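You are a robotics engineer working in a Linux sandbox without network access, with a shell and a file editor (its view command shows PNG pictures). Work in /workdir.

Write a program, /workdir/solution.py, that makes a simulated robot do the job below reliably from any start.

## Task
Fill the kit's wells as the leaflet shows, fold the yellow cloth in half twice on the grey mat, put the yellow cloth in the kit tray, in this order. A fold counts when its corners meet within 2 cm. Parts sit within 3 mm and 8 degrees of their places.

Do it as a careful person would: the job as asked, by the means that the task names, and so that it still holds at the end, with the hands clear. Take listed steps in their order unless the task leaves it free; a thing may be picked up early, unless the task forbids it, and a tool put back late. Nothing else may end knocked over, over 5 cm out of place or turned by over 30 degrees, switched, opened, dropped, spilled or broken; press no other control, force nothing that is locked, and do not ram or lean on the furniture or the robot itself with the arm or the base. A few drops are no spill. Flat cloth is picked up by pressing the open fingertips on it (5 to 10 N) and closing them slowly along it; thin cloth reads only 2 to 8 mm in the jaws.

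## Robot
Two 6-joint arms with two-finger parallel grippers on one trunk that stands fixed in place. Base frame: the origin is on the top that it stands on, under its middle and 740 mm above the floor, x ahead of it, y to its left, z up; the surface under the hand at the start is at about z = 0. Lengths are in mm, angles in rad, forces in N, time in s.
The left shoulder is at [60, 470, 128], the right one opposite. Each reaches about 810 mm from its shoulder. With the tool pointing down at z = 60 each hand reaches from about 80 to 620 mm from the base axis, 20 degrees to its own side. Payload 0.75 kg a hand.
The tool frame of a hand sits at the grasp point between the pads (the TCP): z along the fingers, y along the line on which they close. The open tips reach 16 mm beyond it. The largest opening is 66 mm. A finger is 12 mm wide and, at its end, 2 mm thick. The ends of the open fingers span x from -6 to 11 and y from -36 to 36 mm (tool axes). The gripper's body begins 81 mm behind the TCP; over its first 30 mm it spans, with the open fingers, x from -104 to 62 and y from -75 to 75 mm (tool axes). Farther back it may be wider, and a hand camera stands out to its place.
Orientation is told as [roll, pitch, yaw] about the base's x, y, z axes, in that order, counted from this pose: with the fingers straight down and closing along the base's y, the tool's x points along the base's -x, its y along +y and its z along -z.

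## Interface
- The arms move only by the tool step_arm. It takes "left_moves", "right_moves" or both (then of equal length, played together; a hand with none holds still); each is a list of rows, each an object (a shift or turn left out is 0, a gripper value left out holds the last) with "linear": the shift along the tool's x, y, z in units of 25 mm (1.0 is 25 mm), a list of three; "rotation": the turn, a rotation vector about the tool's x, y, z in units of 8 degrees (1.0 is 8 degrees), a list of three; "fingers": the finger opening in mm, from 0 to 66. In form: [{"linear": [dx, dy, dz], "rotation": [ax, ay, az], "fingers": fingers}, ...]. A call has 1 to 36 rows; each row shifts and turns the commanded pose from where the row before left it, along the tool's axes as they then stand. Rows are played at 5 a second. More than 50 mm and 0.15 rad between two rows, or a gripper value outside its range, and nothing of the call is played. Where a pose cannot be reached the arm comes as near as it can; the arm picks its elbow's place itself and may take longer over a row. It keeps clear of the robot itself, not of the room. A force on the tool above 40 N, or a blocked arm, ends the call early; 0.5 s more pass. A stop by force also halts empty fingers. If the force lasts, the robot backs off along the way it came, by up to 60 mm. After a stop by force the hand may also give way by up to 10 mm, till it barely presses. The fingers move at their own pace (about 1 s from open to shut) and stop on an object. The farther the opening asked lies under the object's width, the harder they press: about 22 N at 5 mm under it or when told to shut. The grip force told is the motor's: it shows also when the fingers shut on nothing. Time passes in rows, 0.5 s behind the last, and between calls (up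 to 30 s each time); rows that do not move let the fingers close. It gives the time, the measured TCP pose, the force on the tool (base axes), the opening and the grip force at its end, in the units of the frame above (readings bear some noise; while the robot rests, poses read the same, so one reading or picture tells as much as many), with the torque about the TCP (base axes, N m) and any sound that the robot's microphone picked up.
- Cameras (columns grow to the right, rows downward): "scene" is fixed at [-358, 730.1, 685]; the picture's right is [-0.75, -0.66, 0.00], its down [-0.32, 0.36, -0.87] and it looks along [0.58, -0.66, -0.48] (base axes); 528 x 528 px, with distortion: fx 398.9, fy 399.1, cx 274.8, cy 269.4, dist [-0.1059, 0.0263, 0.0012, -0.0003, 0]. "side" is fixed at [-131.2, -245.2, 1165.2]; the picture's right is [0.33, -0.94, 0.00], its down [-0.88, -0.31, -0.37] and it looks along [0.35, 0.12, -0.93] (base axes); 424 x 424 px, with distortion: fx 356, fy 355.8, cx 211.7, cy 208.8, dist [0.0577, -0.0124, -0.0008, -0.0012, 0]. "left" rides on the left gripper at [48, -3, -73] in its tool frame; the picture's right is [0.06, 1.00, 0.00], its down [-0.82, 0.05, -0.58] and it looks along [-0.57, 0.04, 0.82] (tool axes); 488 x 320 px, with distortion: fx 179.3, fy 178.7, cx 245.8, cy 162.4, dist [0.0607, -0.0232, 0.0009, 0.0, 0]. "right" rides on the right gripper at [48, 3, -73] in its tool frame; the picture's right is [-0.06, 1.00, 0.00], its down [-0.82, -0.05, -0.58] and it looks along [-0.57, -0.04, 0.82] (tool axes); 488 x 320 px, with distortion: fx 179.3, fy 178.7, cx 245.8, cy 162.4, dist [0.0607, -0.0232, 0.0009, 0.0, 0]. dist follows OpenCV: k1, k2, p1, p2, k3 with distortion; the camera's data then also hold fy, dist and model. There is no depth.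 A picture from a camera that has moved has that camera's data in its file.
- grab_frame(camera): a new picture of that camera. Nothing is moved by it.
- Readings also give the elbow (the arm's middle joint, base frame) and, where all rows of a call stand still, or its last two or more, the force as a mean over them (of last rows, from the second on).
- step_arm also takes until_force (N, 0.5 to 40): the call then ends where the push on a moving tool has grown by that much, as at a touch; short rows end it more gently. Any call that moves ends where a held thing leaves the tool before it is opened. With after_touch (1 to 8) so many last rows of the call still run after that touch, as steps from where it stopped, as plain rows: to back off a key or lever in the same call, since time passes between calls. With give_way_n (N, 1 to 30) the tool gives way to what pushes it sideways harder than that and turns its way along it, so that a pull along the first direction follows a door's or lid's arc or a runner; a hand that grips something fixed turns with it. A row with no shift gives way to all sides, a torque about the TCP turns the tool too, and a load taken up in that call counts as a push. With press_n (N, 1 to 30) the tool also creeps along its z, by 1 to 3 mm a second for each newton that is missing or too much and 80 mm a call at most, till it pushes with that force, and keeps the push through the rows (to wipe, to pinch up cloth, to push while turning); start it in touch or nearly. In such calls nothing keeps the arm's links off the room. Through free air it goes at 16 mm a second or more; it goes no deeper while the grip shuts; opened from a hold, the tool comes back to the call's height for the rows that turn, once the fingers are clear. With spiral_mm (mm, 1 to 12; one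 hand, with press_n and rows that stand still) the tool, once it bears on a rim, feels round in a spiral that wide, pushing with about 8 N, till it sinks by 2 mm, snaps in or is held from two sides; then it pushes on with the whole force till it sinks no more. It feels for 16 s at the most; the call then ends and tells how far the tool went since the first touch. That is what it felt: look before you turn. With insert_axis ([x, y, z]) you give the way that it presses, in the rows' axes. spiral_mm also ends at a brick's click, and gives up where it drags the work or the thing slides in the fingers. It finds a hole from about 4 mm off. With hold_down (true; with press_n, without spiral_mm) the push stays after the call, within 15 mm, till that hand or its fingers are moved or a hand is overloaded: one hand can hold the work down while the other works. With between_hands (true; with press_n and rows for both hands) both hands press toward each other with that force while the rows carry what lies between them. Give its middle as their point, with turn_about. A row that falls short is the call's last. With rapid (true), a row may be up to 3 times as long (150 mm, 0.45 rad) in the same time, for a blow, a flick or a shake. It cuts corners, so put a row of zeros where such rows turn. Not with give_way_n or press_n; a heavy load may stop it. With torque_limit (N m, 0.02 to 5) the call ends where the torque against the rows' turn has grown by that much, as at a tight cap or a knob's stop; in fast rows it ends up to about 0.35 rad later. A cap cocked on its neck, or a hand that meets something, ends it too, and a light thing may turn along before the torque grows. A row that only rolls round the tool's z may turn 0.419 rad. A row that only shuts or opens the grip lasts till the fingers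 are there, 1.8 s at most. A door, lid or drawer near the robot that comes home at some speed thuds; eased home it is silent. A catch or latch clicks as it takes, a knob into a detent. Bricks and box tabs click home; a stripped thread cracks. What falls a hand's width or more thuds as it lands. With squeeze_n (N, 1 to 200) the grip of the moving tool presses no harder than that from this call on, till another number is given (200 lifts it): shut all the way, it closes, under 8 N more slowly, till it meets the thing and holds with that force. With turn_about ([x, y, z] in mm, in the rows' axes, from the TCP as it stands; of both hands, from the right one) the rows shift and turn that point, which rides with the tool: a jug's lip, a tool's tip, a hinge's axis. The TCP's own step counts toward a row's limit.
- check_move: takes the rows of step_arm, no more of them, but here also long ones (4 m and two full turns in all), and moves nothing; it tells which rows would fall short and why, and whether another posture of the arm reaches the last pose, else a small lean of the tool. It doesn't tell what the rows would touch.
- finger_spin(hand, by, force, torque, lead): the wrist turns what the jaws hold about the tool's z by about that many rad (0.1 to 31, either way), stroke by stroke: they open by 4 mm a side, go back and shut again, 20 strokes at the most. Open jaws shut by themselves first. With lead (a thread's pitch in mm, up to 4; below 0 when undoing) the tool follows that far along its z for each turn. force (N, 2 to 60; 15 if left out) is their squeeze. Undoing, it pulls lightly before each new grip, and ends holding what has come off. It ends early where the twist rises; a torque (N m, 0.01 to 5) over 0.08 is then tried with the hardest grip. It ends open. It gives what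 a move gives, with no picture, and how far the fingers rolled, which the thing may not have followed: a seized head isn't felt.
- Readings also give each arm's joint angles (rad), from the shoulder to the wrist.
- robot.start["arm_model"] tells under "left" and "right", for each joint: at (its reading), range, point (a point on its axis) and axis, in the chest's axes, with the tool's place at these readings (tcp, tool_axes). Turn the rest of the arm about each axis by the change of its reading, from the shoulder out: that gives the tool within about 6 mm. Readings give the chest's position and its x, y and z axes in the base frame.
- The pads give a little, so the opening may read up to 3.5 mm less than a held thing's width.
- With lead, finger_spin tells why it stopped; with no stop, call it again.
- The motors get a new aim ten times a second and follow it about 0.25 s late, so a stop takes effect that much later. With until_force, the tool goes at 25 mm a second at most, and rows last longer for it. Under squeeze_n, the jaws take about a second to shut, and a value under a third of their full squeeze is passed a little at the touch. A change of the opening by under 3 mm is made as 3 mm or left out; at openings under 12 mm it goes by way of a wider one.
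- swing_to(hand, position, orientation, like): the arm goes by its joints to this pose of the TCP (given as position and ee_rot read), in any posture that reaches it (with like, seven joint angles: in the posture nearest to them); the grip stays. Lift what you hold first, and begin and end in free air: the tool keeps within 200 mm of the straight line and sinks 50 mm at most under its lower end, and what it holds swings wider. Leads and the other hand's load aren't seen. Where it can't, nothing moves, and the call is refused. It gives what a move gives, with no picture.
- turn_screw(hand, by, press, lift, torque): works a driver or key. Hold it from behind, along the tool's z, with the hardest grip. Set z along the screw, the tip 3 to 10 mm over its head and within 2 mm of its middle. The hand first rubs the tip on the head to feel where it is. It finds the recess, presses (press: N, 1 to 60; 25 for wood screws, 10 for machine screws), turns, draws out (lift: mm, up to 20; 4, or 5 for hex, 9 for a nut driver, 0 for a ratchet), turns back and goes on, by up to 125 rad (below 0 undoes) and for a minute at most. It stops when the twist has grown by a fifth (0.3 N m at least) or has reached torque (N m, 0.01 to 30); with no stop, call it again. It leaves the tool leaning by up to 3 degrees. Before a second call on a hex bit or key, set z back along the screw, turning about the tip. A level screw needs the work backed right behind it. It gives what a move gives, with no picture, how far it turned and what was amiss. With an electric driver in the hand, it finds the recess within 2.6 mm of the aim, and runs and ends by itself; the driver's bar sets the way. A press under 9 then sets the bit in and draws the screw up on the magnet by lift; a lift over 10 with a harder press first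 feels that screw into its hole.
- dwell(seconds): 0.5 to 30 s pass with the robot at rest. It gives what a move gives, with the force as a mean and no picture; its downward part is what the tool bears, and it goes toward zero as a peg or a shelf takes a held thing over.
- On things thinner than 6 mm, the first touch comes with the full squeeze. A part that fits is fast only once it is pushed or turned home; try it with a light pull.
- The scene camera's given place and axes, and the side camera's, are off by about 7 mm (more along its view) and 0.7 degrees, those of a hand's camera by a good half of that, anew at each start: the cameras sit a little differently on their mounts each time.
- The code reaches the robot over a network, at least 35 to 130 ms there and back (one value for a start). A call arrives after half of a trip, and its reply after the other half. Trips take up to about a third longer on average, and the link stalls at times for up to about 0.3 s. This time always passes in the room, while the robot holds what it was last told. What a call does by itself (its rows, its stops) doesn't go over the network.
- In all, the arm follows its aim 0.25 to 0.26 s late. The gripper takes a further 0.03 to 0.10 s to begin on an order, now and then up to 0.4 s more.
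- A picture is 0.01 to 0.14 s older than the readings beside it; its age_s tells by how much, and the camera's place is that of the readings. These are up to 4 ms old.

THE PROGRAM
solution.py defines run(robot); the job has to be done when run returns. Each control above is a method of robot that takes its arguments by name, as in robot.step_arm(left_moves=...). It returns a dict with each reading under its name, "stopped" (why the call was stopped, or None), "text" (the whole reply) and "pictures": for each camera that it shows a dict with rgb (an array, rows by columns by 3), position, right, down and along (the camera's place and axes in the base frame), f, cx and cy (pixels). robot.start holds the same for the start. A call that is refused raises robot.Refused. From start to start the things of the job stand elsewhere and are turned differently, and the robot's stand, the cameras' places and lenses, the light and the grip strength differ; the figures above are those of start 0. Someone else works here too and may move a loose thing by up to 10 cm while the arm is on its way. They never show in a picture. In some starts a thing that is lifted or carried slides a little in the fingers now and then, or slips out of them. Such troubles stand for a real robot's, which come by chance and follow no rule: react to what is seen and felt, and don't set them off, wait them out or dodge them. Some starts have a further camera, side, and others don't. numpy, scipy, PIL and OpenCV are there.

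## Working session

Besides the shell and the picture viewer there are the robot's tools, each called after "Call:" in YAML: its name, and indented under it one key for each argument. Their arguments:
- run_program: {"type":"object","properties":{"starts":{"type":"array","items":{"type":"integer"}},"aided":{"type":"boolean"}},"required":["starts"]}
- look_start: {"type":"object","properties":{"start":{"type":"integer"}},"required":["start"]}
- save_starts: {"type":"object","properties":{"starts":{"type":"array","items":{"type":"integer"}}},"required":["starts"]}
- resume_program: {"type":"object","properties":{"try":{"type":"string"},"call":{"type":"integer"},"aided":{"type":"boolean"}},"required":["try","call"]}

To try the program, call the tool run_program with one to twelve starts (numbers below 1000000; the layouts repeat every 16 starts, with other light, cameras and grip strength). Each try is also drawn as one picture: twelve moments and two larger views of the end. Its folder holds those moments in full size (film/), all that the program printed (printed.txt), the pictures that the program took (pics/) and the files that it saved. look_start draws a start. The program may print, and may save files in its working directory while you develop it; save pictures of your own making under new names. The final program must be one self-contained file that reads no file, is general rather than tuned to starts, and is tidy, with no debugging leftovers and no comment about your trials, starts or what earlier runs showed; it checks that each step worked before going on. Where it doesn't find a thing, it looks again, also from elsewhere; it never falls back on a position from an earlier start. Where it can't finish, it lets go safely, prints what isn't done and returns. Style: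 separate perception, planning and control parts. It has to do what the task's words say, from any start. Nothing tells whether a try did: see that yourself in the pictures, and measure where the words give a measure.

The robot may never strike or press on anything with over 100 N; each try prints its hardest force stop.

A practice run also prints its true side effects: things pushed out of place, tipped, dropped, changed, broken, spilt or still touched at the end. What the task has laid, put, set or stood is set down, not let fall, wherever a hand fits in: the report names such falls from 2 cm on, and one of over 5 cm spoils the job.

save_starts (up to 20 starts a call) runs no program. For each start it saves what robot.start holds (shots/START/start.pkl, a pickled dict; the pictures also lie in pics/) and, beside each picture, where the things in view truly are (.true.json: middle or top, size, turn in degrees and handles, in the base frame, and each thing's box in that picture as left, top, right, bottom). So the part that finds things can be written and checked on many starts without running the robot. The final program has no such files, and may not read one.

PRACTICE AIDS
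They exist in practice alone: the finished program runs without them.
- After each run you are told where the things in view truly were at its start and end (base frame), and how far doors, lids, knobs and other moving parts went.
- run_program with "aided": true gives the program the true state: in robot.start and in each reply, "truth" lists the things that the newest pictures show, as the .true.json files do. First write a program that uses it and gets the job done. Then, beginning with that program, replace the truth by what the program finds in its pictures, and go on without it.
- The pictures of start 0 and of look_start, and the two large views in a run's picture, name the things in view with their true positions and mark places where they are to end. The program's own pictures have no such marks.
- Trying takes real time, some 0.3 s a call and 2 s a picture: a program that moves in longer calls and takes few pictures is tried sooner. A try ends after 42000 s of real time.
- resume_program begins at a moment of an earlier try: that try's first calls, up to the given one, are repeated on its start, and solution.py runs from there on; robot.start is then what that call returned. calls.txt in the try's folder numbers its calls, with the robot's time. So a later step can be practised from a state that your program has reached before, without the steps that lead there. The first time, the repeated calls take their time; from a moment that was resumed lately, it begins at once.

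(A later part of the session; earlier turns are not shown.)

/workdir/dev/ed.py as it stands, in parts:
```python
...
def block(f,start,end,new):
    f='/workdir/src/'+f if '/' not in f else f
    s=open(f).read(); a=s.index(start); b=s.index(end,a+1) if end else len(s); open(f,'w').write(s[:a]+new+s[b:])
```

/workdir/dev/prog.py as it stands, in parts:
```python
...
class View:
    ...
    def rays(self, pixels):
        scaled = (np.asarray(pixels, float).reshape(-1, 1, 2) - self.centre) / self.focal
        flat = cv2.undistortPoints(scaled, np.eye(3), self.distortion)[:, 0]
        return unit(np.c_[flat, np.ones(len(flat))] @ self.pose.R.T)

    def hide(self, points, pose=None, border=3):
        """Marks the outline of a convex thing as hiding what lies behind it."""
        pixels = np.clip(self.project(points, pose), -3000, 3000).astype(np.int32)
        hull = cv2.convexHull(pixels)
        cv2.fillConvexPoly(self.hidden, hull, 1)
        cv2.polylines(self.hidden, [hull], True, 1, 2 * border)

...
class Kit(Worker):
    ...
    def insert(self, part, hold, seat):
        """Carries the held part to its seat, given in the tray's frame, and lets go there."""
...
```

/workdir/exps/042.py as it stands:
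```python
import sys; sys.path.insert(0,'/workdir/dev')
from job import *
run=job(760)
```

```bash
cd /workdir; cat src/45_find_cloth.py
```

```text
# ======================================================================================
# Perception: the cloth
# ======================================================================================

# The forms that the cloth takes in turn, and for each the least and the greatest lengths of its sides, its greatest skew in
# degrees and the greatest stray of its outline.
SHEET, STRIP, PACKET = range(3)
FORMS = {SHEET: (286, 312, 4, 10.5), STRIP: ([138, 138, 280, 280], [156, 156, 312, 312], 5, 14), PACKET: (134, 164, 4.5, 8.7)}


@dataclass(eq=False)
class Corner:
    """A corner of the cloth's outline: its tip, the way into it, how much it looks like one of the cloth's own, and its place on the outline."""
    tip: np.ndarray
    inward: np.ndarray
    merit: float
    place: int


class Outline:
    """The outline of the cloth within a square round a spot, each place as the views from most nearly above show it."""

    def __init__(self, views, scene, spot, half, cell, height=1.5):
        self.origin, count = at_height(spot, height) - [half, half, 0], int(2 * half / cell)
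        axis = (np.arange(count) + 0.5) * cell - 0.5
        points = self.origin + np.stack(np.meshgrid(axis, axis, [0]), -1)[:, :, 0]
        values, weights = [], []
        for view in views:
            pixels, sight = view.project(points).astype(np.float32), points - view.pose.p
            values.append(cv2.remap(view.yellowness, pixels, None, cv2.INTER_LINEAR))
            weights.append(view.lookup(view.hidden, pixels)[1] * (300 * sight[..., 2] / norm(sight) ** 2) ** 16)
        best = np.max(weights, 0)
        value = np.average(values, 0, np.array(weights) + 1e-30)
        value[(best == 0) | (abs(scene.leaflet.inverse()(points)) < LEAFLET_HALF + 9 * Z).all(-1)] = 0
        size = (int(count * cell),) * 2
        self.unseen = cv2.copyMakeBorder(cv2.resize(np.uint8(best == 0), size)[1:-1, 1:-1], 1, 1, 1, 1, cv2.BORDER_CONSTANT, value=1)
        sheen = (value > 0.18) & (abs(scene.mat.inverse()(points)) < MAT_HALF + [-8, -8, 99]).all(-1)
        value = np.maximum(value, 0.6 * cv2.erode(np.uint8(sheen), np.ones((3, 3)), iterations=int(4 / cell)))
        mask = np.uint8(cv2.resize(value.astype(np.float32), size, interpolation=cv2.INTER_CUBIC) > 0.45)
        contours = cv2.findContours(mask, cv2.RETR_EXTERNAL, cv2.CHAIN_APPROX_NONE)[0]
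        contour = max(contours, key=cv2.contourArea, default=np.zeros((1, 1, 2), np.int32))
        self.area = cv2.contourArea(contour)
        self.mask = cv2.drawContours(np.zeros_like(mask), [contour], 0, 1, -1)
        self.centre = self.origin * [1, 1, 0] + np.r_[np.argwhere(self.mask).mean(0)[::-1], 0]
        self.points = self.origin * [1, 1, 0] + self.evened(contour[::-1, 0])
        self.sure = self.at(cv2.dilate(self.unseen, np.ones((7, 7))), self.points) == 0

    @staticmethod
    def evened(contour):
        """Points 1 mm apart on a closed line of cells."""
        line = gaussian_filter1d(contour.astype(float), 1, axis=0, mode="wrap")
        line = np.r_[line, line[:1]]
        run = np.r_[0, np.cumsum(norm(np.diff(line, axis=0)))]
        steps = np.arange(0, max(run[-1], 1))
        return np.c_[np.interp(steps, run, line[:, 0]), np.interp(steps, run, line[:, 1]), 0 * steps]

    def at(self, image, points):
        cells = np.clip(np.rint(points - self.origin).astype(int), 0, len(image) - 1)
        return image[cells[..., 1], cells[..., 0]]

    def along(self, place, steps):
        return self.points[(place + np.asarray(steps)) % len(self.points)]

    def corners(self):
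        """The outline's outward corners, anticlockwise: the sharp ones, and those whose tip is tucked in."""
        places, found = np.arange(len(self.points)), []
        for step, corner_at in ((12, self.sharp_corner), (40, self.blunt_corner)):
            ahead, behind = (unit(self.along(places, sign * step) - self.points) for sign in (1, -1))
            opening = np.arctan2(np.cross(ahead, behind)[:, 2], (ahead * behind).sum(1)) % (2 * np.pi)
            sharpest = (opening == minimum_filter1d(opening, 7 + 2 * step, mode="wrap")) & (opening < 150 * DEG)
            found += map(corner_at, np.flatnonzero(sharpest & minimum_filter1d(self.sure, 31, mode="wrap")))
        kept = []
        for corner in sorted(found, key=lambda corner: -corner.merit):
            if all(norm(self.points[corner.place] - self.points[other.place]) > 28 for other in kept):
                kept.append(corner)
        return sorted(kept, key=lambda corner: corner.place)

    def outer_corners(self):
        """Four different corners that lie far out along the diagonals, anticlockwise from the near right one; the cloth's own go first."""
        ways = heading((np.arange(4) - 1.5) * np.pi / 2)
        corners = self.corners() + [self.sharp_corner(place) for place in (self.points @ ways.T).argmax(0)]
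        tips = np.array([corner.tip for corner in corners])
        merits = tips @ ways.T + [[50 * corner.merit] for corner in corners]
        fours = itertools.product(*np.argsort(-merits, 0)[:5].T)
        return [corners[index] for index in max(fours, key=lambda four: merits[four, range(4)].sum() - 1e3 * (pdist(tips[list(four)]) < 30).sum())]

    def arms_at(self, place, first, last):
        """The outline's two stretches on either side of a place: their middles and ways, the angle between them and how crooked they are."""
        arms = np.array([self.along(place, sign * np.arange(first, last)) for sign in (1, -1)])
        half = (last - first) // 2
        middles, ways = arms.mean(1), unit(arms[:, half:].mean(1) - arms[:, :half].mean(1))
        angle = np.arctan2(np.cross(*ways)[2], ways[0] @ ways[1]) % (2 * np.pi)
        return middles, ways, angle, abs(np.cross(arms - middles[:, None], ways[:, None])[..., 2]).mean()

    def sharp_corner(self, place):
        middles, ways, angle, crooked = self.arms_at(place, 4, 27)
        blunt = abs(np.cross(self.points[place] - middles, ways)[:, 2]).mean()
        merit = np.exp(-((angle - 88 * DEG) / (30 * DEG)) ** 2 - (crooked / 0.8) ** 2 - (blunt / 3.5) ** 2)
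        return Corner(self.points[place], unit(ways.sum(0)), merit, place)

    def blunt_corner(self, place):
        middles, ways, angle, crooked = self.arms_at(place, 30, 90)
        if abs(angle - 88 * DEG) > 45 * DEG:
            return self.sharp_corner(place)
        tip = middles[0] + ways[0] * np.cross(middles[1] - middles[0], ways[1])[2] / np.sin(angle)
        merit = 0.6 * np.exp(-((angle - 85 * DEG) / (30 * DEG)) ** 2 - (crooked / 2) ** 2 - (norm(self.points - tip).min() / 25) ** 2)
        return Corner(tip, unit(ways.sum(0)), merit, place) if merit > 0.1 else self.sharp_corner(place)

    def edge(self, first, second):
        """The outline from one corner on to another."""
        return np.r_[[first.tip], self.along(first.place, np.arange(30, (second.place - first.place) % len(self.points) - 29)), [second.tip]]

    def foothold(self, tip, inner, gap):
        """The place nearest to a corner at which both fingertips, open by gap along inner, stand on the cloth; None if there is none."""
        axes = np.array([inner, np.cross(Z, inner)])
        steps = grid(np.arange(10, 75, 1.5), np.arange(-54, 55, 1.5))
        feet = np.r_[[(-gap / 2 - 7, 0)], grid([-gap / 2, gap / 2], [-13, 13])] @ axes
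        steps = steps[self.at(self.mask, tip + steps[:, None] @ axes + feet).all(1)]
        return tip + steps[(abs(steps) @ [2.5, 1]).argmin()] @ axes if len(steps) else None

    def side_line(self, start, end):
        """The straight line, in homogeneous form, that fits the outline between two of its corners."""
        x, y, _ = placed(*start[:2], bearing(end - start)).inverse()(self.points).T
        near = self.points[(abs(y) < 25) & (x > 15) & (x < norm(end - start) - 15)]
        along_x, along_y, x, y = cv2.fitLine(np.float32(np.r_[near, [start, end]][:, :2]), cv2.DIST_HUBER, 0, 0.01, 0.001).ravel().astype(float)
        return np.cross([x, y, 1], [along_x, along_y, 0])

    def quad(self, way):
        """The points in which the lines of the four sides meet, anticlockwise, the first side running most nearly in this way."""
        turn = cv2.minAreaRect(self.points[:, :2].astype(np.float32))[2] * DEG
        tips = self.points[(self.points @ heading(turn + (np.arange(4) + 0.5) * np.pi / 2).T).argmax(0)]
        lines = np.array([self.side_line(*ends) for ends in zip(tips, np.roll(tips, -1, 0))])
        meets = np.cross(np.roll(lines, 1, 0), lines)
        tips = np.nan_to_num(meets / (meets[:, 2:] + 1e-9)) * [1, 1, 0]
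        return np.roll(tips, -(unit(np.roll(tips, -1, 0) - tips) @ way).argmax(), 0)

    def long_way(self, toward):
        """The way in which the quad's longer sides run, the one of the two that leads more toward another."""
        tips = self.quad(X)
        along = unit(max(tips[[1, 2]].sum(0) - tips[[0, 3]].sum(0), tips[[2, 3]].sum(0) - tips[[0, 1]].sum(0), key=norm))
        return along * np.sign(along @ toward)

    def shape(self):
        """The lengths of the quad's sides from the shortest up, how far its corners are from square, and how far the outline strays from it."""
        tips = self.quad(X)
        sides = np.roll(tips, -1, 0) - tips
        beyond = np.cross(self.points[:, None] - tips, unit(sides))[..., 2]
        return np.sort(norm(sides)), np.arcsin(abs((unit(sides) * np.roll(unit(sides), 1, 0)).sum(1)).max()), abs(beyond.max(1)).max()

    def has_form(self, form, slack=0.0):
        """Whether the outline is that of the cloth lying in this form, to within some slack."""
        sides, skew, stray = self.shape()
        least, most, most_skew, most_stray = FORMS[form]
        return (sides > np.subtract(least, slack)).all() and (sides < most).all() and skew < (most_skew + slack / 4) * DEG and stray < most_stray + slack

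    def lies_in_bay(self, tray):
        x, y, _ = tray.inverse()(self.points).T
        return -TRAY_RIM[0] < x.min() and x.max() < FOAM_FRONT + 8 and abs(y).max() < TRAY_RIM[1]

    def has_moved(self, view):
        """Whether a view shows bare table well inside the outline."""
        inside = np.argwhere(cv2.erode(self.mask, np.ones((21, 21)))[::4, ::4])[:, ::-1] * 4
        values, seen = view.lookup(view.yellowness, view.project(self.origin + np.c_[inside, np.zeros(len(inside))]))
        LOG("bare", seen.sum(), (values[seen] < 0.12).sum())
        return (values[seen] < 0.12).sum() > 25 + 0.03 * seen.sum()
```

```bash
cd /workdir; grep -n "rays" src/*.py dev/*.py | grep -v "^dev/prog" | head; sleep 240; wc -l /tmp/cal1.txt
```

```text
src/30_views.py:33:    def rays(self, pixels):
src/45_find_cloth.py:146:        """The lengths of the quad's sides from the shortest up, how far its corners are from square, and how far the outline strays from it."""
dev/ana.py:22:def rays(p,uv,pose=None):
dev/ana.py:27:    c,R=pose or camof(p); d=rays(p,uv,pose); return c+d*((z-c[2])/d[:,2])[:,None]
119 /tmp/cal1.txt
```

```bash
cd /workdir; cat src/30_views.py; sleep 120; wc -l /tmp/cal1.txt;  awk '{print $1, $7,$8}' /tmp/cal1.txt | tail -38 | paste - - - -; ps aux | grep calstat | head -3
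```

```text
# ======================================================================================
# Perception: pictures
# ======================================================================================

class View:
    """A picture with its lens and the best known pose of its camera."""

    def __init__(self, picture):
        self.rgb = np.asarray(picture["rgb"], np.float32)
        self.focal = np.array([picture["f"], picture.get("fy", picture["f"])], float)
        self.centre = np.array([picture["cx"], picture["cy"]], float)
        self.distortion = np.array(picture.get("dist", np.zeros(5)), float)
        axes = Rotation.from_matrix(np.array([picture["right"], picture["down"], picture["along"]]).T)
        self.pose = self.read_pose = Pose(picture["position"], axes.as_matrix())
        self.hidden = np.zeros(self.rgb.shape[:2], np.uint8)
        self.hand = self.joints = self.gap = None
        self._colours = {}

    def project(self, points, pose=None):
        """Pixels of points; those behind the camera land far outside the picture."""
        local = (pose or self.pose).inverse()(points)
        depth = np.maximum(local[..., 2], 1e-3)
        x, y = local[..., 0] / depth, local[..., 1] / depth
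        k1, k2, p1, p2, k3 = self.distortion
        bx, by = np.clip(x, -2, 2), np.clip(y, -2, 2)
        r2 = np.minimum(x * x + y * y, 3.2)
        gain = 1 + r2 * (k1 + r2 * (k2 + r2 * k3))
        return self.centre + self.focal * np.stack([x * gain + 2 * p1 * bx * by + p2 * (r2 + 2 * bx * bx),
                                                    y * gain + p1 * (r2 + 2 * by * by) + 2 * p2 * bx * by], -1)

    def rays(self, pixels):
        scaled = (np.asarray(pixels, float).reshape(-1, 1, 2) - self.centre) / self.focal
        flat = cv2.undistortPoints(scaled, np.eye(3), self.distortion)[:, 0]
        return unit(np.c_[flat, np.ones(len(flat))] @ self.pose.R.T)

    def hide(self, points, pose=None, border=3):
        """Marks the outline of a convex thing as hiding what lies behind it."""
        pixels = np.clip(self.project(points, pose), -3000, 3000).astype(np.int32)
        hull = cv2.convexHull(pixels)
        cv2.fillConvexPoly(self.hidden, hull, 1)
        cv2.polylines(self.hidden, [hull], True, 1, 2 * border)

    def hide_small(self, points, radius):
        """Marks balls of this radius round the points as hiding what lies behind them."""
        depths = self.pose.inverse()(points)[:, 2]
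        for pixel, depth in zip(self.project(points[depths > 30]), depths[depths > 30]):
            cv2.circle(self.hidden, tuple(np.clip(pixel, -999, 999).astype(int).tolist()), int(self.focal[0] * radius / depth) + 1, 1, -1)

    def hide_fingers(self, mount, border=3, least_x=-np.inf):
        """Starts the hidden area anew with the hand's fingers, as far as they lie beyond least_x."""
        self.hidden = np.zeros_like(self.hidden)
        for side, piece in itertools.product((1, -1), np.maximum(FINGER_PIECES, [least_x, -np.inf, -np.inf])):
            self.hide((piece + self.gap / 2 * Y) * [1, side, 1], mount, border)

    def lookup(self, image, pixels):
        """The image's values at these pixels, and whether each is in the picture and not hidden."""
        height, width = self.hidden.shape
        u, v = np.rint(np.clip(pixels[..., 0], 0, width - 1)).astype(int), np.rint(np.clip(pixels[..., 1], 0, height - 1)).astype(int)
        seen = (u > 0) & (u < width - 1) & (v > 0) & (v < height - 1) & (self.hidden[v, u] == 0)
        return image[v, u], seen

    @property
    def balanced(self):
        """The picture with its colour cast and brightness taken out, the grey mat being 1."""
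        if "balanced" not in self._colours:
            colours, seen = self.lookup(self.rgb, self.project(grid(range(0, 440, 15), range(-500, 380, 15), [0])))
            grey = seen & (np.ptp(colours, axis=1) < 0.25 * colours.max(1)) & (colours.mean(1) > 70)
            samples = colours[grey & (colours.max(1) < 248)], colours[grey]
            mat = next((np.median(sample, 0) for sample in samples if len(sample) > 20), np.array([135, 135, 145]))
            self._colours["balanced"] = (self.rgb / mat).astype(np.float32)
        return self._colours["balanced"]

    @property
    def yellowness(self):
        """About 1 on the cloth and 0 on the mat, and in proportion where the two blend."""
        r, g, b = np.moveaxis(self.balanced, -1, 0)
        light = cv2.GaussianBlur((r + g + b) / 3, (0, 0), 1.5) + 0.1
        return cv2.GaussianBlur((g - b - 2 * np.maximum(r - g - 0.35 * light, 0) - 2 * np.maximum(g - r - 0.1 * light, 0)) / light, (0, 0), 0.5)

    def colour(self, name):
        """A map from -1 to 1 of how much each pixel is of the named colour; "not blue" and such work too."""
        if name.startswith("not "):
            return -self.colour(name[4:])
        if name not in self._colours:
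            r, g, b = np.moveaxis(cv2.GaussianBlur(self.balanced, (0, 0), 0.7), -1, 0)
            light = (r + g + b) / 3
            tests = COLOURS[name](r / (light + 0.1), g / (light + 0.1), b / (light + 0.1), light)
            self._colours[name] = np.clip(np.min(tests, 0) / 0.08, -1, 1).astype(np.float32)
        return self._colours[name]


# Each colour is a list of tests that must be positive, on the shares of r, g and b and on the lightness.
COLOURS = {
    "blue": lambda r, g, b, light: [b - r - 0.33, g - r - 0.08, b - g, light - 0.3],
    "wood": lambda r, g, b, light: [r - b - 0.22, 0.7 - (r - b), light - 0.75],
    "mat": lambda r, g, b, light: [0.16 - abs(r - b), 0.16 - abs(g - b), light - 0.62, 1.28 - light],
    "white": lambda r, g, b, light: [0.3 - abs(r - b), light - 1.28],
    "dark": lambda r, g, b, light: [0.3 - abs(r - b), 0.58 - light],
    "black": lambda r, g, b, light: [0.3 - abs(r - b), 0.3 * (0.45 - light)],
    "yellow": lambda r, g, b, light: [g - b - 0.45, 0.42 - (r - g), r - g + 0.1],
    "orange": lambda r, g, b, light: [r - g - 0.42, g - b - 0.12],
    "red": lambda r, g, b, light: [r - g - 0.35, 0.15 - abs(g - b)],
    "green": lambda r, g, b, light: [g - r - 0.25, g - b - 0.05],
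    "purple": lambda r, g, b, light: [b - g - 0.28, r - g - 0.05],
}


def likeness(view, template, place):
    """How well a view agrees with a template, a list of (colour, points), for each of many places.

    place maps the template's points to an array of places by points by 3.
    """
    total = 0
    for colour, points in template:
        values, seen = view.lookup(view.colour(colour), view.project(place(points)))
        total = total + (values * seen).sum(-1)
    return total


def likeness_on_table(views, template, places):
    """The same summed over views, for places given as rows of x, y and yaw."""
    forward = heading(places[:, 2])[:, None]
    left, origin = np.cross(Z, forward), (places * [1, 1, 0])[:, None]
    spread = {id(p): origin + p[:, :1] * forward + p[:, 1:2] * left + p[:, 2:] * Z for _, p in template}
    return sum((likeness(view, template, lambda points: spread[id(points)]) for view in views), np.zeros(len(places)))


def search_table(views, template, xs, ys, yaws, tries=1):
    """The best place of a template: on a grid, then on a finer grid round each of the best few."""
    places, results = grid(xs, ys, yaws), []
    steps = np.array([axis[1] - axis[0] for axis in (xs, ys, yaws)])
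    coarse = likeness_on_table(views, template, places)
    for _ in range(tries):
        best = places[coarse.argmax()]
        coarse[(abs(places - best) < 1.5 * steps).all(1)] = -np.inf
        near = best + steps * grid(*[np.linspace(-1, 1, 9)] * 3)
        scores = likeness_on_table(views, template, near)
        results.append((scores.max(), near[scores >= scores.max() - 0.02 * abs(scores.max())].mean(0)))
    return placed(*max(results, key=lambda result: result[0])[1])


@dataclass
class Edge:
    """Points on an edge of a thing, each with the edge's direction and a direction out of the thing."""
    points: np.ndarray
    along: np.ndarray
    outward: np.ndarray

    @staticmethod
    def line(start, end, outward, count):
        points = np.linspace(start, end, count)
        return Edge(points, np.tile(unit(points[-1] - points[0]), (count, 1)), np.tile(outward, (count, 1)))

    @staticmethod
    def circle(centre, radius, angles):
        outward = heading(angles)
        return Edge(centre + radius * outward, np.cross(Z, outward), outward)

    @staticmethod
    def joined(edges):
        return Edge(*(np.concatenate([getattr(e, name) for e in edges]) for name in ("points", "along", "outward")))


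@dataclass
class Sighting:
    """Where a view shows the points of an edge; only the offset across the edge is known."""
    points: np.ndarray
    pixels: np.ndarray
    across: np.ndarray

    def misses(self, view, camera):
        """Offsets in pixels, were the camera at this pose in the edge's own frame."""
        return ((view.project(self.points, camera) - self.pixels) * self.across).sum(1)

    @staticmethod
    def joined(sightings):
        return Sighting(*(np.concatenate([getattr(s, name) for s in sightings]) for name in ("points", "pixels", "across")))


def sight(view, camera, edge, image, reach, least_step, use_hidden=False):
    """Finds, within reach pixels of each point of an edge, where the image falls most steeply outward.

    In an image with several channels any change of colour counts.
    """
    pixels = view.project(edge.points, camera)
    seen = view.lookup(view.hidden, pixels)[1] | use_hidden
    edge, pixels = Edge(edge.points[seen], edge.along[seen], edge.outward[seen]), pixels[seen]
    along = unit(view.project(edge.points + 0.1 * edge.along, camera) - pixels)
    across = along[:, ::-1] * [-1, 1]
    across *= np.sign(((view.project(edge.points + 0.1 * edge.outward, camera) - pixels) * across).sum(1))[:, None]
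    offsets = np.arange(-reach - 0.75, reach + 0.76, 0.25)
    spots = (pixels[:, None, None] + offsets[:, None, None] * across[:, None, None]
             + np.array([-1, 0, 1])[:, None] * along[:, None, None])
    profile = np.stack([map_coordinates(channel, [spots[..., 1], spots[..., 0]], order=1, mode="nearest").mean(2)
                        for channel in np.moveaxis(np.atleast_3d(image), -1, 0)], -1)
    step, offsets = profile[:, :-6] - profile[:, 6:], offsets[3:-3]
    step = step[..., 0] if image.ndim == 2 else norm(step)
    peak, height = step.argmax(1), step.max(1)
    weight = np.maximum(step - height[:, None] / 2, 0) * (abs(offsets - offsets[peak, None]) < 1.6) + 1e-9
    found = pixels + across * (weight @ offsets / weight.sum(1))[:, None]
    good = (height > least_step) & (peak > 0) & (peak < len(offsets) - 1) & (view.lookup(view.hidden, found)[1] | use_hidden)
    return Sighting(edge.points[good], found[good], across[good])


def track(views, sighter, place, spread, reaches):
    """Fits a thing's pose, place(unknowns), to its edges; gives it and the count of edge points that agree."""
    def misses(x):
        frame = place(x).inverse()
        return np.concatenate([seen.misses(view, frame * view.pose) for view, seen in zip(views, found)])

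    x = np.zeros(len(spread))
    for reach in reaches:
        found = [sighter(view, place(x).inverse() * view.pose, reach) for view in views]
        x = robust_fit(misses, x, 0, np.array(spread, float), reach / 6, rounds=3)
    return place(x), int((abs(misses(x)) < 0.7).sum())


def on_table(pose):
    """The ways in which a thing can move on the table: along x, along y and in yaw."""
    return lambda x: pose.nudged(np.array([x[0], x[1], 0, 0, 0, x[2]]))
128 /tmp/cal1.txt
038_start137 [148.0, 149.0]	038_start138 [148.0, 149.0]	038_start139 [147.0, 149.0]	039_start140 [147.0, 149.0]
039_start141 [147.0, 149.0]	039_start142 [147.0, 149.0]	039_start143 [147.0, 150.0]	039_start144 [148.0, 149.0]
039_start145 [147.0, 150.0]	039_start146 [147.0, 150.0]	039_start147 [148.0, 150.0]	039_start148 [147.0, 149.0]
039_start149 [147.0, 149.0]	039_start150 [147.0, 149.0]	040_start151 [147.0, 149.0]	040_start152 [147.0, 149.0]
040_start153 [147.0, 149.0]	040_start154 [148.0, 149.0]	040_start155 [147.0, 149.0]	040_start156 [147.0, 149.0]
040_start157 [147.0, 149.0]	040_start158 [147.0, 149.0]	040_start159 [147.0, 150.0]	040_start160 [147.0, 149.0]
040_start161 [147.0, 150.0]	040_start162 [147.0, 150.0]	041_start163 [147.0, 150.0]	041_start164 [147.0, 150.0]
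041_start165 [147.0, 150.0]	041_start166 [147.0, 150.0]	041_start167 [147.0, 149.0]	041_start168 [147.0, 149.0]
041_start169 [147.0, 149.0]	041_start170 [147.0, 149.0]	041_start171 [147.0, 149.0]	041_start172 [147.0, 149.0]
041_start173 [146.0, 150.0]	041_start174 [147.0, 149.0]		
agent    29797  0.0  0.0   4320  2660 ?        S    22:43   0:00 grep calstat
```

```bash
cd /workdir; awk '{print $7,$8}' /tmp/cal1.txt | sort | uniq -c; grep -n "\.rays(" dev/*.py | grep -v prog.py; python3 - <<'E'
import sys; sys.path.insert(0,'dev')
from ed import *
block('30_views.py','    def rays(self','    def hide(self','')
E
python3 dev/build.py; python3 dev/final.py; mkdir -p old/042; cp src/*.py old/042/; cp exps/042.py solution.py; python3 dev/dryjob.py 176 | tail -4; python3 dev/drykit.py 3 | tail -3
```

```text
      2 [146.0, 149.0]
      6 [146.0, 150.0]
     74 [147.0, 149.0]
     34 [147.0, 150.0]
     10 [148.0, 149.0]
      2 [148.0, 150.0]
undefined []
unused []
2411 lines, longest 169
[116 155s] RESULT stow pairs [56, 85, 115, 123, 140, 178] C [[-412, 89, 5], [-353, 150, 1], [-303, 125, 9], [-451, 224, 1]] 63.0 | seen 24 [148, 148, 148, 148] 0.1 0.7 ok
[116 155s] PRINT Done: the wells are filled, and the cloth is folded twice and lies in the tray.
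[116 155s] real 4

putty jar in 323
{'left': 66.0, 'right': 56.0} [ 264.  -331.1  159. ]
Not done: fill the wells, fold the cloth twice, put the folded cloth in the tray.  Reason: test.
```

Call:
run_program:
  starts: [175,176,177,178,179,180,181,182,183,184,185,186]
  aided: true

```text
start 175: the program ran to its end; ended at 522 s after 339 calls; force stops 0; side effects: none; picture: runs/042_start175/film.png
truly, at the start (base frame, mm): swab tube middle [346.0, -3.0, 42.0], turned 165.0 degrees; air blower middle [340.0, -234.0, 49.0], turned 127.0 degrees; dust brush middle [308.0, -105.0, 35.0], turned -108.0 degrees; spray bottle middle [312.0, -342.0, 51.0], turned -37.0 degrees; putty jar middle [285.0, -454.0, 23.0], turned 85.0 degrees; yellow cloth middle [165.0, 88.0, 22.0], its own corners [[72.0, 122.0, 11.0], [151.0, 91.0, 1.0], [164.0, 44.0, 38.0], [205.0, 194.0, 1.0]], 26% lying open; grey mat top [272.0, -70.0, 0.0], turned -90.0 degrees; kit tray top [93.0, -220.0, 4.0], turned -90.0 degrees; scrap tray middle [237.0, 685.0, 12.0], turned -90.0 degrees; kit tray middle [125.0, -220.0, 15.0], turned -90.0 degrees; leaflet middle [436.0, 860.0, 133.0], turned -90.0 degrees; new charging board middle [107.0, 700.0, 15.0], turned -90.0 degrees; leaflet middle [532.0, -119.0, 133.0], turned -90.0 degrees; parts board middle [107.0, 700.0, 7.0], turned -90.0 degrees
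truly, at the end (base frame, mm): swab tube middle [225.0, -278.0, 46.0], turned 150.0 degrees; air blower middle [226.0, -230.0, 53.0], turned 141.0 degrees; dust brush middle [226.0, -318.0, 39.0], turned -124.0 degrees; spray bottle middle [226.0, -120.0, 55.0], turned 8.0 degrees; putty jar middle [225.0, -173.0, 27.0], turned 145.0 degrees; yellow cloth middle [94.0, -222.0, 7.0], its own corners [[26.0, -149.0, 14.0], [26.0, -152.0, 5.0], [27.0, -152.0, 7.0], [26.0, -148.0, 13.0]], 26% lying open; grey mat top [272.0, -70.0, 0.0], turned -90.0 degrees; kit tray top [93.0, -220.0, 4.0], turned -90.0 degrees; kit tray middle [125.0, -220.0, 15.0], turned -90.0 degrees; scrap tray middle [237.0, 685.0, 12.0], turned -90.0 degrees; new charging board middle [107.0, 700.0, 15.0], turned -90.0 degrees; parts board middle [107.0, 700.0, 7.0], turned -90.0 degrees; leaflet middle [532.0, -119.0, 133.0], turned -90.0 degrees
Done: the wells are filled, and the cloth is folded twice and lies in the tray.

start 176: the program ran to its end; ended at 439 s after 292 calls; force stops 0; side effects: none; picture: runs/042_start176/film.png
truly, at the start (base frame, mm): swab tube middle [387.0, -113.0, 42.0], turned -172.0 degrees; air blower middle [360.0, -43.0, 49.0], turned 151.0 degrees; dust brush middle [282.0, -16.0, 35.0], turned 162.0 degrees; spray bottle middle [383.0, -176.0, 51.0], turned 110.0 degrees; putty jar middle [234.0, -447.0, 23.0], turned 171.0 degrees; yellow cloth middle [123.0, 81.0, 19.0], its own corners [[64.0, 159.0, 2.0], [108.0, 85.0, 1.0], [104.0, -70.0, 18.0], [218.0, 158.0, 1.0]], 34% lying open; grey mat top [272.0, -70.0, 0.0], turned -90.0 degrees; kit tray top [93.0, -220.0, 4.0], turned -90.0 degrees; leaflet middle [526.0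, -70.0, 133.0], turned -90.0 degrees; kit tray middle [125.0, -220.0, 15.0], turned -90.0 degrees
truly, at the end (base frame, mm): swab tube middle [225.0, -278.0, 46.0], turned -156.0 degrees; air blower middle [225.0, -230.0, 53.0], turned 152.0 degrees; dust brush middle [225.0, -320.0, 39.0], turned 132.0 degrees; spray bottle middle [227.0, -121.0, 55.0], turned 125.0 degrees; putty jar middle [225.0, -175.0, 27.0], turned -144.0 degrees; yellow cloth middle [95.0, -224.0, 8.0], its own corners [[32.0, -148.0, 14.0], [28.0, -155.0, 5.0], [29.0, -150.0, 7.0], [33.0, -147.0, 12.0]], 26% lying open; grey mat top [272.0, -70.0, 0.0], turned -90.0 degrees; kit tray top [93.0, -220.0, 4.0], turned -90.0 degrees; kit tray middle [125.0, -220.0, 15.0], turned -90.0 degrees; scrap tray middle [237.0, 685.0, 12.0], turned -90.0 degrees; parts board middle [107.0, 700.0, 7.0], turned -90.0 degrees; leaflet middle [526.0, -70.0, 133.0], turned -90.0 degrees
Done: the wells are filled, and the cloth is folded twice and lies in the tray.

start 177: the program ran to its end; ended at 428 s after 287 calls; force stops 0; side effects: none; picture: runs/042_start177/film.png
truly, at the start (base frame, mm): swab tube middle [222.0, -388.0, 42.0], turned 154.0 degrees; air blower middle [341.0, -320.0, 49.0], turned 7.0 degrees; dust brush middle [396.0, -107.0, 35.0], turned -61.0 degrees; spray bottle middle [253.0, -461.0, 51.0], turned 87.0 degrees; putty jar middle [422.0, -440.0, 23.0], turned -50.0 degrees; yellow cloth middle [159.0, 97.0, 20.0], its own corners [[88.0, 152.0, 15.0], [149.0, 95.0, 1.0], [111.0, 55.0, 19.0], [198.0, 194.0, 2.0]], 26% lying open; grey mat top [272.0, -70.0, 0.0], turned -90.0 degrees; kit tray top [93.0, -220.0, 4.0], turned -90.0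 degrees; leaflet middle [526.0, -70.0, 133.0], turned -90.0 degrees; kit tray middle [125.0, -220.0, 15.0], turned -90.0 degrees
truly, at the end (base frame, mm): swab tube middle [225.0, -278.0, 46.0], turned 169.0 degrees; air blower middle [226.0, -230.0, 53.0], turned 38.0 degrees; dust brush middle [226.0, -320.0, 39.0], turned -46.0 degrees; spray bottle middle [225.0, -122.0, 55.0], turned 144.0 degrees; putty jar middle [226.0, -174.0, 27.0], turned 10.0 degrees; yellow cloth middle [94.0, -221.0, 7.0], its own corners [[29.0, -149.0, 13.0], [21.0, -156.0, 5.0], [22.0, -151.0, 5.0], [28.0, -145.0, 7.0]], 27% lying open; grey mat top [272.0, -70.0, 0.0], turned -90.0 degrees; kit tray top [93.0, -220.0, 4.0], turned -90.0 degrees; kit tray middle [125.0, -220.0, 15.0], turned -90.0 degrees; scrap tray middle [237.0, 685.0, 12.0], turned -90.0 degrees; new charging board middle [107.0, 700.0, 15.0], turned -90.0 degrees; parts board middle [107.0, 700.0, 7.0], turned -90.0 degrees; leaflet middle [526.0, -70.0, 133.0], turned -90.0 degrees
Done: the wells are filled, and the cloth is folded twice and lies in the tray.

start 178: the program ran to its end; ended at 778 s after 464 calls; force stops 0; side effects: none; picture: runs/042_start178/film.png
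truly, at the start (base frame, mm): swab tube middle [318.0, -190.0, 42.0], turned 9.0 degrees; air blower middle [322.0, -406.0, 49.0], turned 173.0 degrees; dust brush middle [314.0, -60.0, 35.0], turned -148.0 degrees; spray bottle middle [508.0, -360.0, 51.0], turned 13.0 degrees; putty jar middle [343.0, -321.0, 23.0], turned -48.0 degrees; yellow cloth middle [225.0, 87.0, 22.0], its own corners [[141.0, 137.0, 5.0], [207.0, 84.0, 1.0], [187.0, 32.0, 9.0], [271.0, 189.0, 1.0]], 26% lying open; grey mat top [272.0, -70.0, 0.0], turned -90.0 degrees; kit tray top [93.0, -220.0, 4.0], turned -90.0 degrees; kit tray middle [125.0, -220.0, 15.0], turned -90.0 degrees; scrap tray middle [237.0, 685.0, 12.0], turned -90.0 degrees; leaflet middle [436.0, 860.0, 133.0], turned -90.0 degrees
truly, at the end (base frame, mm): swab tube middle [226.0, -277.0, 46.0], turned 8.0 degrees; air blower middle [227.0, -230.0, 53.0], turned -143.0 degrees; dust brush middle [226.0, -318.0, 39.0], turned -164.0 degrees; spray bottle middle [226.0, -121.0, 55.0], turned 57.0 degrees; putty jar middle [227.0, -173.0, 27.0], turned -19.0 degrees; yellow cloth middle [174.0, 188.0, 3.0], its own corners [[49.0, 344.0, 2.0], [26.0, 55.0, 4.0], [312.0, 32.0, 5.0], [282.0, 309.0, 1.0]], 93% lying open; grey mat top [272.0, -70.0, 0.0], turned -90.0 degrees; kit tray top [93.0, -220.0, 4.0], turned -90.0 degrees; kit tray middle [125.0, -220.0, 15.0], turned -90.0 degrees; leaflet middle [494.0, 34.0, 133.0], turned -93.0 degrees

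start 179: the program ran to its end; ended at 712 s after 475 calls; force stops 0; side effects: none; picture: runs/042_start179/film.png
truly, at the start (base frame, mm): swab tube middle [306.0, 11.0, 42.0], turned -102.0 degrees; air blower middle [336.0, -263.0, 49.0], turned 91.0 degrees; dust brush middle [398.0, -360.0, 35.0], turned -177.0 degrees; spray bottle middle [311.0, -344.0, 51.0], turned -143.0 degrees; putty jar middle [416.0, -433.0, 23.0], turned -75.0 degrees; yellow cloth middle [233.0, 100.0, 22.0], its own corners [[152.0, 150.0, 5.0], [220.0, 94.0, 1.0], [197.0, 60.0, 22.0], [280.0, 206.0, 1.0]], 24% lying open; grey mat top [272.0, -70.0, 0.0], turned -90.0 degrees; kit tray top [93.0, -220.0, 4.0], turned -90.0 degrees; scrap tray middle [237.0, 685.0, 12.0], turned -90.0 degrees; kit tray middle [125.0, -220.0, 15.0], turned -90.0 degrees; leaflet middle [436.0, 860.0, 133.0], turned -90.0 degrees; leaflet middle [527.0, -95.0, 133.0], turned -91.0 degrees
truly, at the end (base frame, mm): swab tube middle [225.0, -278.0, 46.0], turned -117.0 degrees; air blower middle [227.0, -230.0, 53.0], turned 105.0 degrees; dust brush middle [226.0, -320.0, 39.0], turned -162.0 degrees; spray bottle middle [225.0, -121.0, 55.0], turned -97.0 degrees; putty jar middle [227.0, -175.0, 27.0], turned -15.0 degrees; yellow cloth middle [89.0, -223.0, 8.0], its own corners [[20.0, -151.0, 10.0], [19.0, -158.0, 5.0], [19.0, -151.0, 7.0], [22.0, -150.0, 9.0]], 27% lying open; grey mat top [272.0, -70.0, 0.0], turned -90.0 degrees; kit tray top [93.0, -220.0, 4.0], turned -90.0 degrees; kit tray middle [125.0, -220.0, 15.0], turned -90.0 degrees; scrap tray middle [237.0, 685.0, 12.0], turned -90.0 degrees; parts board middle [107.0, 700.0, 7.0], turned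 -90.0 degrees; leaflet middle [527.0, -95.0, 133.0], turned -91.0 degrees
Done: the wells are filled, and the cloth is folded twice and lies in the tray.

start 180: the program ran to its end; ended at 679 s after 426 calls; force stops 0; side effects: none; picture: runs/042_start180/film.png
truly, at the start (base frame, mm): swab tube middle [264.0, -8.0, 42.0], turned 162.0 degrees; air blower middle [323.0, -110.0, 49.0], turned -92.0 degrees; dust brush middle [325.0, -4.0, 35.0], turned -9.0 degrees; spray bottle middle [334.0, -185.0, 51.0], turned 121.0 degrees; putty jar middle [325.0, -302.0, 23.0], turned 23.0 degrees; yellow cloth middle [151.0, 102.0, 20.0], its own corners [[68.0, 150.0, 6.0], [132.0, 86.0, 1.0], [170.0, -30.0, 27.0], [228.0, 200.0, 1.0]], 31% lying open; grey mat top [272.0, -70.0, 0.0], turned -90.0 degrees; kit tray top [93.0, -220.0, 4.0], turned -90.0 degrees; leaflet middle [500.0, -136.0, 133.0], turned -92.0 degrees; kit tray middle [125.0, -220.0, 15.0], turned -90.0 degrees
truly, at the end (base frame, mm): swab tube middle [225.0, -276.0, 46.0], turned 148.0 degrees; air blower middle [225.0, -229.0, 53.0], turned -92.0 degrees; dust brush middle [225.0, -320.0, 39.0], turned -39.0 degrees; spray bottle middle [226.0, -122.0, 55.0], turned 136.0 degrees; putty jar middle [225.0, -174.0, 27.0], turned 54.0 degrees; yellow cloth middle [93.0, -221.0, 8.0], its own corners [[28.0, -147.0, 13.0], [21.0, -154.0, 6.0], [25.0, -151.0, 8.0], [29.0, -147.0, 7.0]], 27% lying open; grey mat top [272.0, -70.0, 0.0], turned -90.0 degrees; kit tray top [93.0, -220.0, 4.0], turned -90.0 degrees; kit tray middle [125.0, -220.0, 15.0], turned -90.0 degrees; scrap tray middle [237.0, 685.0, 12.0], turned -90.0 degrees; leaflet middle [500.0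, -136.0, 133.0], turned -92.0 degrees; parts board middle [107.0, 700.0, 7.0], turned -90.0 degrees
Done: the wells are filled, and the cloth is folded twice and lies in the tray.

start 181: the program ran to its end; ended at 908 s after 603 calls; force stops 0; side effects: none; picture: runs/042_start181/film.png
truly, at the start (base frame, mm): swab tube middle [354.0, -346.0, 42.0], turned 5.0 degrees; air blower middle [310.0, -440.0, 49.0], turned -113.0 degrees; dust brush middle [347.0, -68.0, 35.0], turned -154.0 degrees; spray bottle middle [374.0, -245.0, 51.0], turned -150.0 degrees; putty jar middle [298.0, -242.0, 23.0], turned -179.0 degrees; yellow cloth middle [220.0, 62.0, 23.0], its own corners [[167.0, 145.0, 7.0], [204.0, 58.0, 1.0], [152.0, 38.0, 1.0], [315.0, 104.0, 1.0]], 23% lying open; grey mat top [272.0, -70.0, 0.0], turned -90.0 degrees; kit tray top [93.0, -220.0, 4.0], turned -90.0 degrees; leaflet middle [524.0, -128.0, 133.0], turned -93.0 degrees; scrap tray middle [237.0, 685.0, 12.0], turned -90.0 degrees; kit tray middle [125.0, -220.0, 15.0], turned -90.0 degrees; leaflet middle [436.0, 860.0, 133.0], turned -90.0 degrees
truly, at the end (base frame, mm): swab tube middle [225.0, -278.0, 46.0], turned 34.0 degrees; air blower middle [225.0, -230.0, 53.0], turned -67.0 degrees; dust brush middle [225.0, -320.0, 39.0], turned -169.0 degrees; spray bottle middle [226.0, -122.0, 55.0], turned -120.0 degrees; putty jar middle [226.0, -175.0, 27.0], turned 120.0 degrees; yellow cloth middle [94.0, -220.0, 8.0], its own corners [[26.0, -148.0, 10.0], [24.0, -154.0, 5.0], [24.0, -147.0, 7.0], [30.0, -145.0, 9.0]], 27% lying open; grey mat top [272.0, -70.0, 0.0], turned -90.0 degrees; kit tray top [93.0, -220.0, 4.0], turned -90.0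 degrees; kit tray middle [125.0, -220.0, 15.0], turned -90.0 degrees; scrap tray middle [237.0, 685.0, 12.0], turned -90.0 degrees; new charging board middle [107.0, 700.0, 15.0], turned -90.0 degrees; parts board middle [107.0, 700.0, 7.0], turned -90.0 degrees; leaflet middle [524.0, -128.0, 133.0], turned -93.0 degrees
Done: the wells are filled, and the cloth is folded twice and lies in the tray.

start 182: the program ran to its end; ended at 515 s after 340 calls; force stops 0; side effects: none; picture: runs/042_start182/film.png
truly, at the start (base frame, mm): swab tube middle [247.0, -26.0, 42.0], turned 55.0 degrees; air blower middle [333.0, -232.0, 49.0], turned -8.0 degrees; dust brush middle [361.0, -5.0, 35.0], turned 151.0 degrees; spray bottle middle [268.0, -422.0, 51.0], turned -173.0 degrees; putty jar middle [376.0, -393.0, 23.0], turned -88.0 degrees; yellow cloth middle [208.0, 52.0, 21.0], its own corners [[151.0, 126.0, 6.0], [201.0, 50.0, 1.0], [159.0, 36.0, 39.0], [279.0, 141.0, 1.0]], 26% lying open; grey mat top [272.0, -70.0, 0.0], turned -90.0 degrees; kit tray top [93.0, -220.0, 4.0], turned -90.0 degrees; scrap tray middle [237.0, 685.0, 12.0], turned -90.0 degrees; kit tray middle [125.0, -220.0, 15.0], turned -90.0 degrees; leaflet middle [436.0, 860.0, 133.0], turned -90.0 degrees; new charging board middle [107.0, 700.0, 15.0], turned -90.0 degrees; leaflet middle [526.0, -70.0, 133.0], turned -90.0 degrees; parts board middle [107.0, 700.0, 7.0], turned -90.0 degrees
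truly, at the end (base frame, mm): swab tube middle [224.0, -279.0, 46.0], turned 40.0 degrees; air blower middle [224.0, -231.0, 53.0], turned 7.0 degrees; dust brush middle [224.0, -319.0, 39.0], turned 121.0 degrees; spray bottle middle [225.0, -123.0, 55.0], turned -113.0 degrees; putty jar middle [226.0, -174.0, 27.0], turned -43.0 degrees; yellow cloth middle [94.0, -223.0, 8.0], its own corners [[22.0, -157.0, 5.0], [23.0, -153.0, 12.0], [31.0, -148.0, 12.0], [31.0, -151.0, 14.0]], 27% lying open; grey mat top [272.0, -70.0, 0.0], turned -90.0 degrees; kit tray top [92.0, -220.0, 4.0], turned -90.0 degrees; kit tray middle [124.0, -220.0, 15.0], turned -90.0 degrees; scrap tray middle [237.0, 685.0, 12.0], turned -90.0 degrees; new charging board middle [107.0, 700.0, 15.0], turned -90.0 degrees; parts board middle [107.0, 700.0, 7.0], turned -90.0 degrees
Done: the wells are filled, and the cloth is folded twice and lies in the tray.

start 183: the program ran to its end; ended at 434 s after 285 calls; force stops 0; side effects: none; picture: runs/042_start183/film.png
truly, at the start (base frame, mm): swab tube middle [296.0, -67.0, 42.0], turned -47.0 degrees; air blower middle [362.0, -46.0, 49.0], turned -31.0 degrees; dust brush middle [352.0, -259.0, 35.0], turned -70.0 degrees; spray bottle middle [447.0, -370.0, 51.0], turned 78.0 degrees; putty jar middle [334.0, -174.0, 23.0], turned 36.0 degrees; yellow cloth middle [201.0, 108.0, 19.0], its own corners [[154.0, 202.0, 27.0], [191.0, 116.0, 1.0], [152.0, 33.0, 15.0], [283.0, 182.0, 1.0]], 31% lying open; grey mat top [272.0, -70.0, 0.0], turned -90.0 degrees; kit tray top [93.0, -220.0, 4.0], turned -90.0 degrees; leaflet middle [526.0, -93.0, 133.0], turned -90.0 degrees; kit tray middle [125.0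, -220.0, 15.0], turned -90.0 degrees
truly, at the end (base frame, mm): swab tube middle [225.0, -278.0, 46.0], turned -62.0 degrees; air blower middle [226.0, -230.0, 53.0], turned -30.0 degrees; dust brush middle [227.0, -320.0, 39.0], turned -69.0 degrees; spray bottle middle [225.0, -121.0, 55.0], turned 123.0 degrees; putty jar middle [227.0, -175.0, 27.0], turned 51.0 degrees; yellow cloth middle [91.0, -220.0, 7.0], its own corners [[22.0, -149.0, 13.0], [20.0, -153.0, 5.0], [22.0, -146.0, 8.0], [24.0, -147.0, 12.0]], 27% lying open; grey mat top [272.0, -70.0, 0.0], turned -90.0 degrees; kit tray top [93.0, -220.0, 4.0], turned -90.0 degrees; kit tray middle [125.0, -220.0, 15.0], turned -90.0 degrees; scrap tray middle [237.0, 685.0, 12.0], turned -90.0 degrees; parts board middle [107.0, 700.0, 7.0], turned -90.0 degrees; leaflet middle [526.0, -93.0, 133.0], turned -90.0 degrees
Done: the wells are filled, and the cloth is folded twice and lies in the tray.

start 184: the program ran to its end; ended at 798 s after 469 calls; force stops 0; side effects: none; picture: runs/042_start184/film.png
truly, at the start (base frame, mm): swab tube middle [286.0, -36.0, 42.0], turned 13.0 degrees; air blower middle [366.0, -389.0, 49.0], turned -4.0 degrees; dust brush middle [224.0, -36.0, 35.0], turned 114.0 degrees; spray bottle middle [278.0, -337.0, 51.0], turned 105.0 degrees; putty jar middle [311.0, -190.0, 23.0], turned 74.0 degrees; yellow cloth middle [176.0, 66.0, 20.0], its own corners [[96.0, 117.0, 1.0], [166.0, 70.0, 1.0], [130.0, 17.0, 16.0], [233.0, 173.0, 1.0]], 26% lying open; grey mat top [222.0, -70.0, 0.0], turned -90.0 degrees; kit tray top [43.0, -220.0, 4.0], turned -90.0 degrees; scrap tray middle [187.0, 685.0, 12.0], turned -90.0 degrees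; kit tray middle [75.0, -220.0, 15.0], turned -90.0 degrees; leaflet middle [386.0, 860.0, 133.0], turned -90.0 degrees; leaflet middle [476.0, -70.0, 133.0], turned -90.0 degrees
truly, at the end (base frame, mm): swab tube middle [176.0, -276.0, 46.0], turned 13.0 degrees; air blower middle [175.0, -229.0, 53.0], turned 57.0 degrees; dust brush middle [175.0, -318.0, 39.0], turned 84.0 degrees; spray bottle middle [175.0, -122.0, 55.0], turned 151.0 degrees; putty jar middle [176.0, -175.0, 27.0], turned 89.0 degrees; yellow cloth middle [128.0, 176.0, 6.0], its own corners [[109.0, 345.0, 1.0], [70.0, 53.0, 1.0], [69.0, 23.0, 3.0], [288.0, 221.0, 2.0]], 53% lying open; grey mat top [222.0, -70.0, 0.0], turned -90.0 degrees; kit tray top [43.0, -220.0, 4.0], turned -90.0 degrees; kit tray middle [75.0, -220.0, 15.0], turned -90.0 degrees; leaflet middle [476.0, -70.0, 133.0], turned -90.0 degrees

start 185: the program ran to its end; ended at 427 s after 289 calls; force stops 0; side effects: none; picture: runs/042_start185/film.png
truly, at the start (base frame, mm): swab tube middle [353.0, -131.0, 42.0], turned 37.0 degrees; air blower middle [362.0, -301.0, 49.0], turned -117.0 degrees; dust brush middle [324.0, -407.0, 35.0], turned 98.0 degrees; spray bottle middle [355.0, 51.0, 51.0], turned -41.0 degrees; putty jar middle [282.0, -474.0, 23.0], turned -63.0 degrees; yellow cloth middle [197.0, 106.0, 20.0], its own corners [[131.0, 180.0, 4.0], [184.0, 104.0, 1.0], [154.0, 90.0, 33.0], [279.0, 196.0, 1.0]], 25% lying open; grey mat top [272.0, -70.0, 0.0], turned -90.0 degrees; kit tray top [93.0, -220.0, 4.0], turned -90.0 degrees; kit tray middle [125.0, -220.0, 15.0], turned -90.0 degrees; scrap tray middle [237.0, 685.0, 12.0], turned -90.0 degrees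; leaflet middle [511.0, -96.0, 133.0], turned -92.0 degrees; leaflet middle [436.0, 860.0, 133.0], turned -90.0 degrees
truly, at the end (base frame, mm): swab tube middle [226.0, -278.0, 46.0], turned 36.0 degrees; air blower middle [225.0, -230.0, 53.0], turned -133.0 degrees; dust brush middle [225.0, -320.0, 39.0], turned 128.0 degrees; spray bottle middle [227.0, -122.0, 55.0], turned -41.0 degrees; putty jar middle [225.0, -175.0, 27.0], turned -3.0 degrees; yellow cloth middle [95.0, -223.0, 8.0], its own corners [[28.0, -148.0, 15.0], [31.0, -153.0, 5.0], [31.0, -148.0, 7.0], [29.0, -148.0, 13.0]], 26% lying open; grey mat top [272.0, -70.0, 0.0], turned -90.0 degrees; kit tray top [93.0, -220.0, 4.0], turned -90.0 degrees; kit tray middle [125.0, -220.0, 15.0], turned -90.0 degrees; scrap tray middle [237.0, 685.0, 12.0], turned -90.0 degrees; new charging board middle [107.0, 700.0, 15.0], turned -90.0 degrees; leaflet middle [511.0, -96.0, 133.0], turned -92.0 degrees; parts board middle [107.0, 700.0, 7.0], turned -90.0 degrees
Done: the wells are filled, and the cloth is folded twice and lies in the tray.

start 186: the program ran to its end; ended at 526 s after 358 calls; force stops 0; side effects: none; picture: runs/042_start186/film.png
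truly, at the start (base frame, mm): swab tube middle [300.0, -216.0, 42.0], turned 75.0 degrees; air blower middle [318.0, -405.0, 49.0], turned -74.0 degrees; dust brush middle [353.0, -128.0, 35.0], turned -60.0 degrees; spray bottle middle [329.0, -300.0, 51.0], turned -113.0 degrees; putty jar middle [378.0, -214.0, 23.0], turned -69.0 degrees; yellow cloth middle [139.0, 89.0, 23.0], its own corners [[79.0, 157.0, 14.0], [120.0, 85.0, 1.0], [68.0, 62.0, 7.0], [245.0, 115.0, 1.0]], 23% lying open; grey mat top [272.0, -70.0, 0.0], turned -90.0 degrees; kit tray top [93.0, -220.0, 4.0], turned -90.0 degrees; scrap tray middle [237.0, 685.0, 12.0], turned -90.0 degrees; leaflet middle [436.0, 860.0, 133.0], turned -90.0 degrees; kit tray middle [125.0, -220.0, 15.0], turned -90.0 degrees; new charging board middle [107.0, 700.0, 15.0], turned -90.0 degrees; parts board middle [107.0, 700.0, 7.0], turned -90.0 degrees
truly, at the end (base frame, mm): swab tube middle [225.0, -278.0, 46.0], turned 75.0 degrees; air blower middle [225.0, -230.0, 53.0], turned -29.0 degrees; dust brush middle [226.0, -319.0, 39.0], turned -76.0 degrees; spray bottle middle [225.0, -122.0, 55.0], turned -83.0 degrees; putty jar middle [225.0, -175.0, 27.0], turned -55.0 degrees; yellow cloth middle [87.0, -224.0, 7.0], its own corners [[14.0, -158.0, 10.0], [16.0, -157.0, 5.0], [15.0, -156.0, 7.0], [14.0, -158.0, 8.0]], 26% lying open; grey mat top [272.0, -70.0, 0.0], turned -90.0 degrees; kit tray top [93.0, -220.0, 4.0], turned -90.0 degrees; kit tray middle [125.0, -220.0, 15.0], turned -90.0 degrees; scrap tray middle [237.0, 685.0, 12.0], turned -90.0 degrees; new charging board middle [107.0, 700.0, 15.0], turned -90.0 degrees; parts board middle [107.0, 700.0, 7.0], turned -90.0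 degrees
Done: the wells are filled, and the cloth is folded twice and lies in the tray.
```

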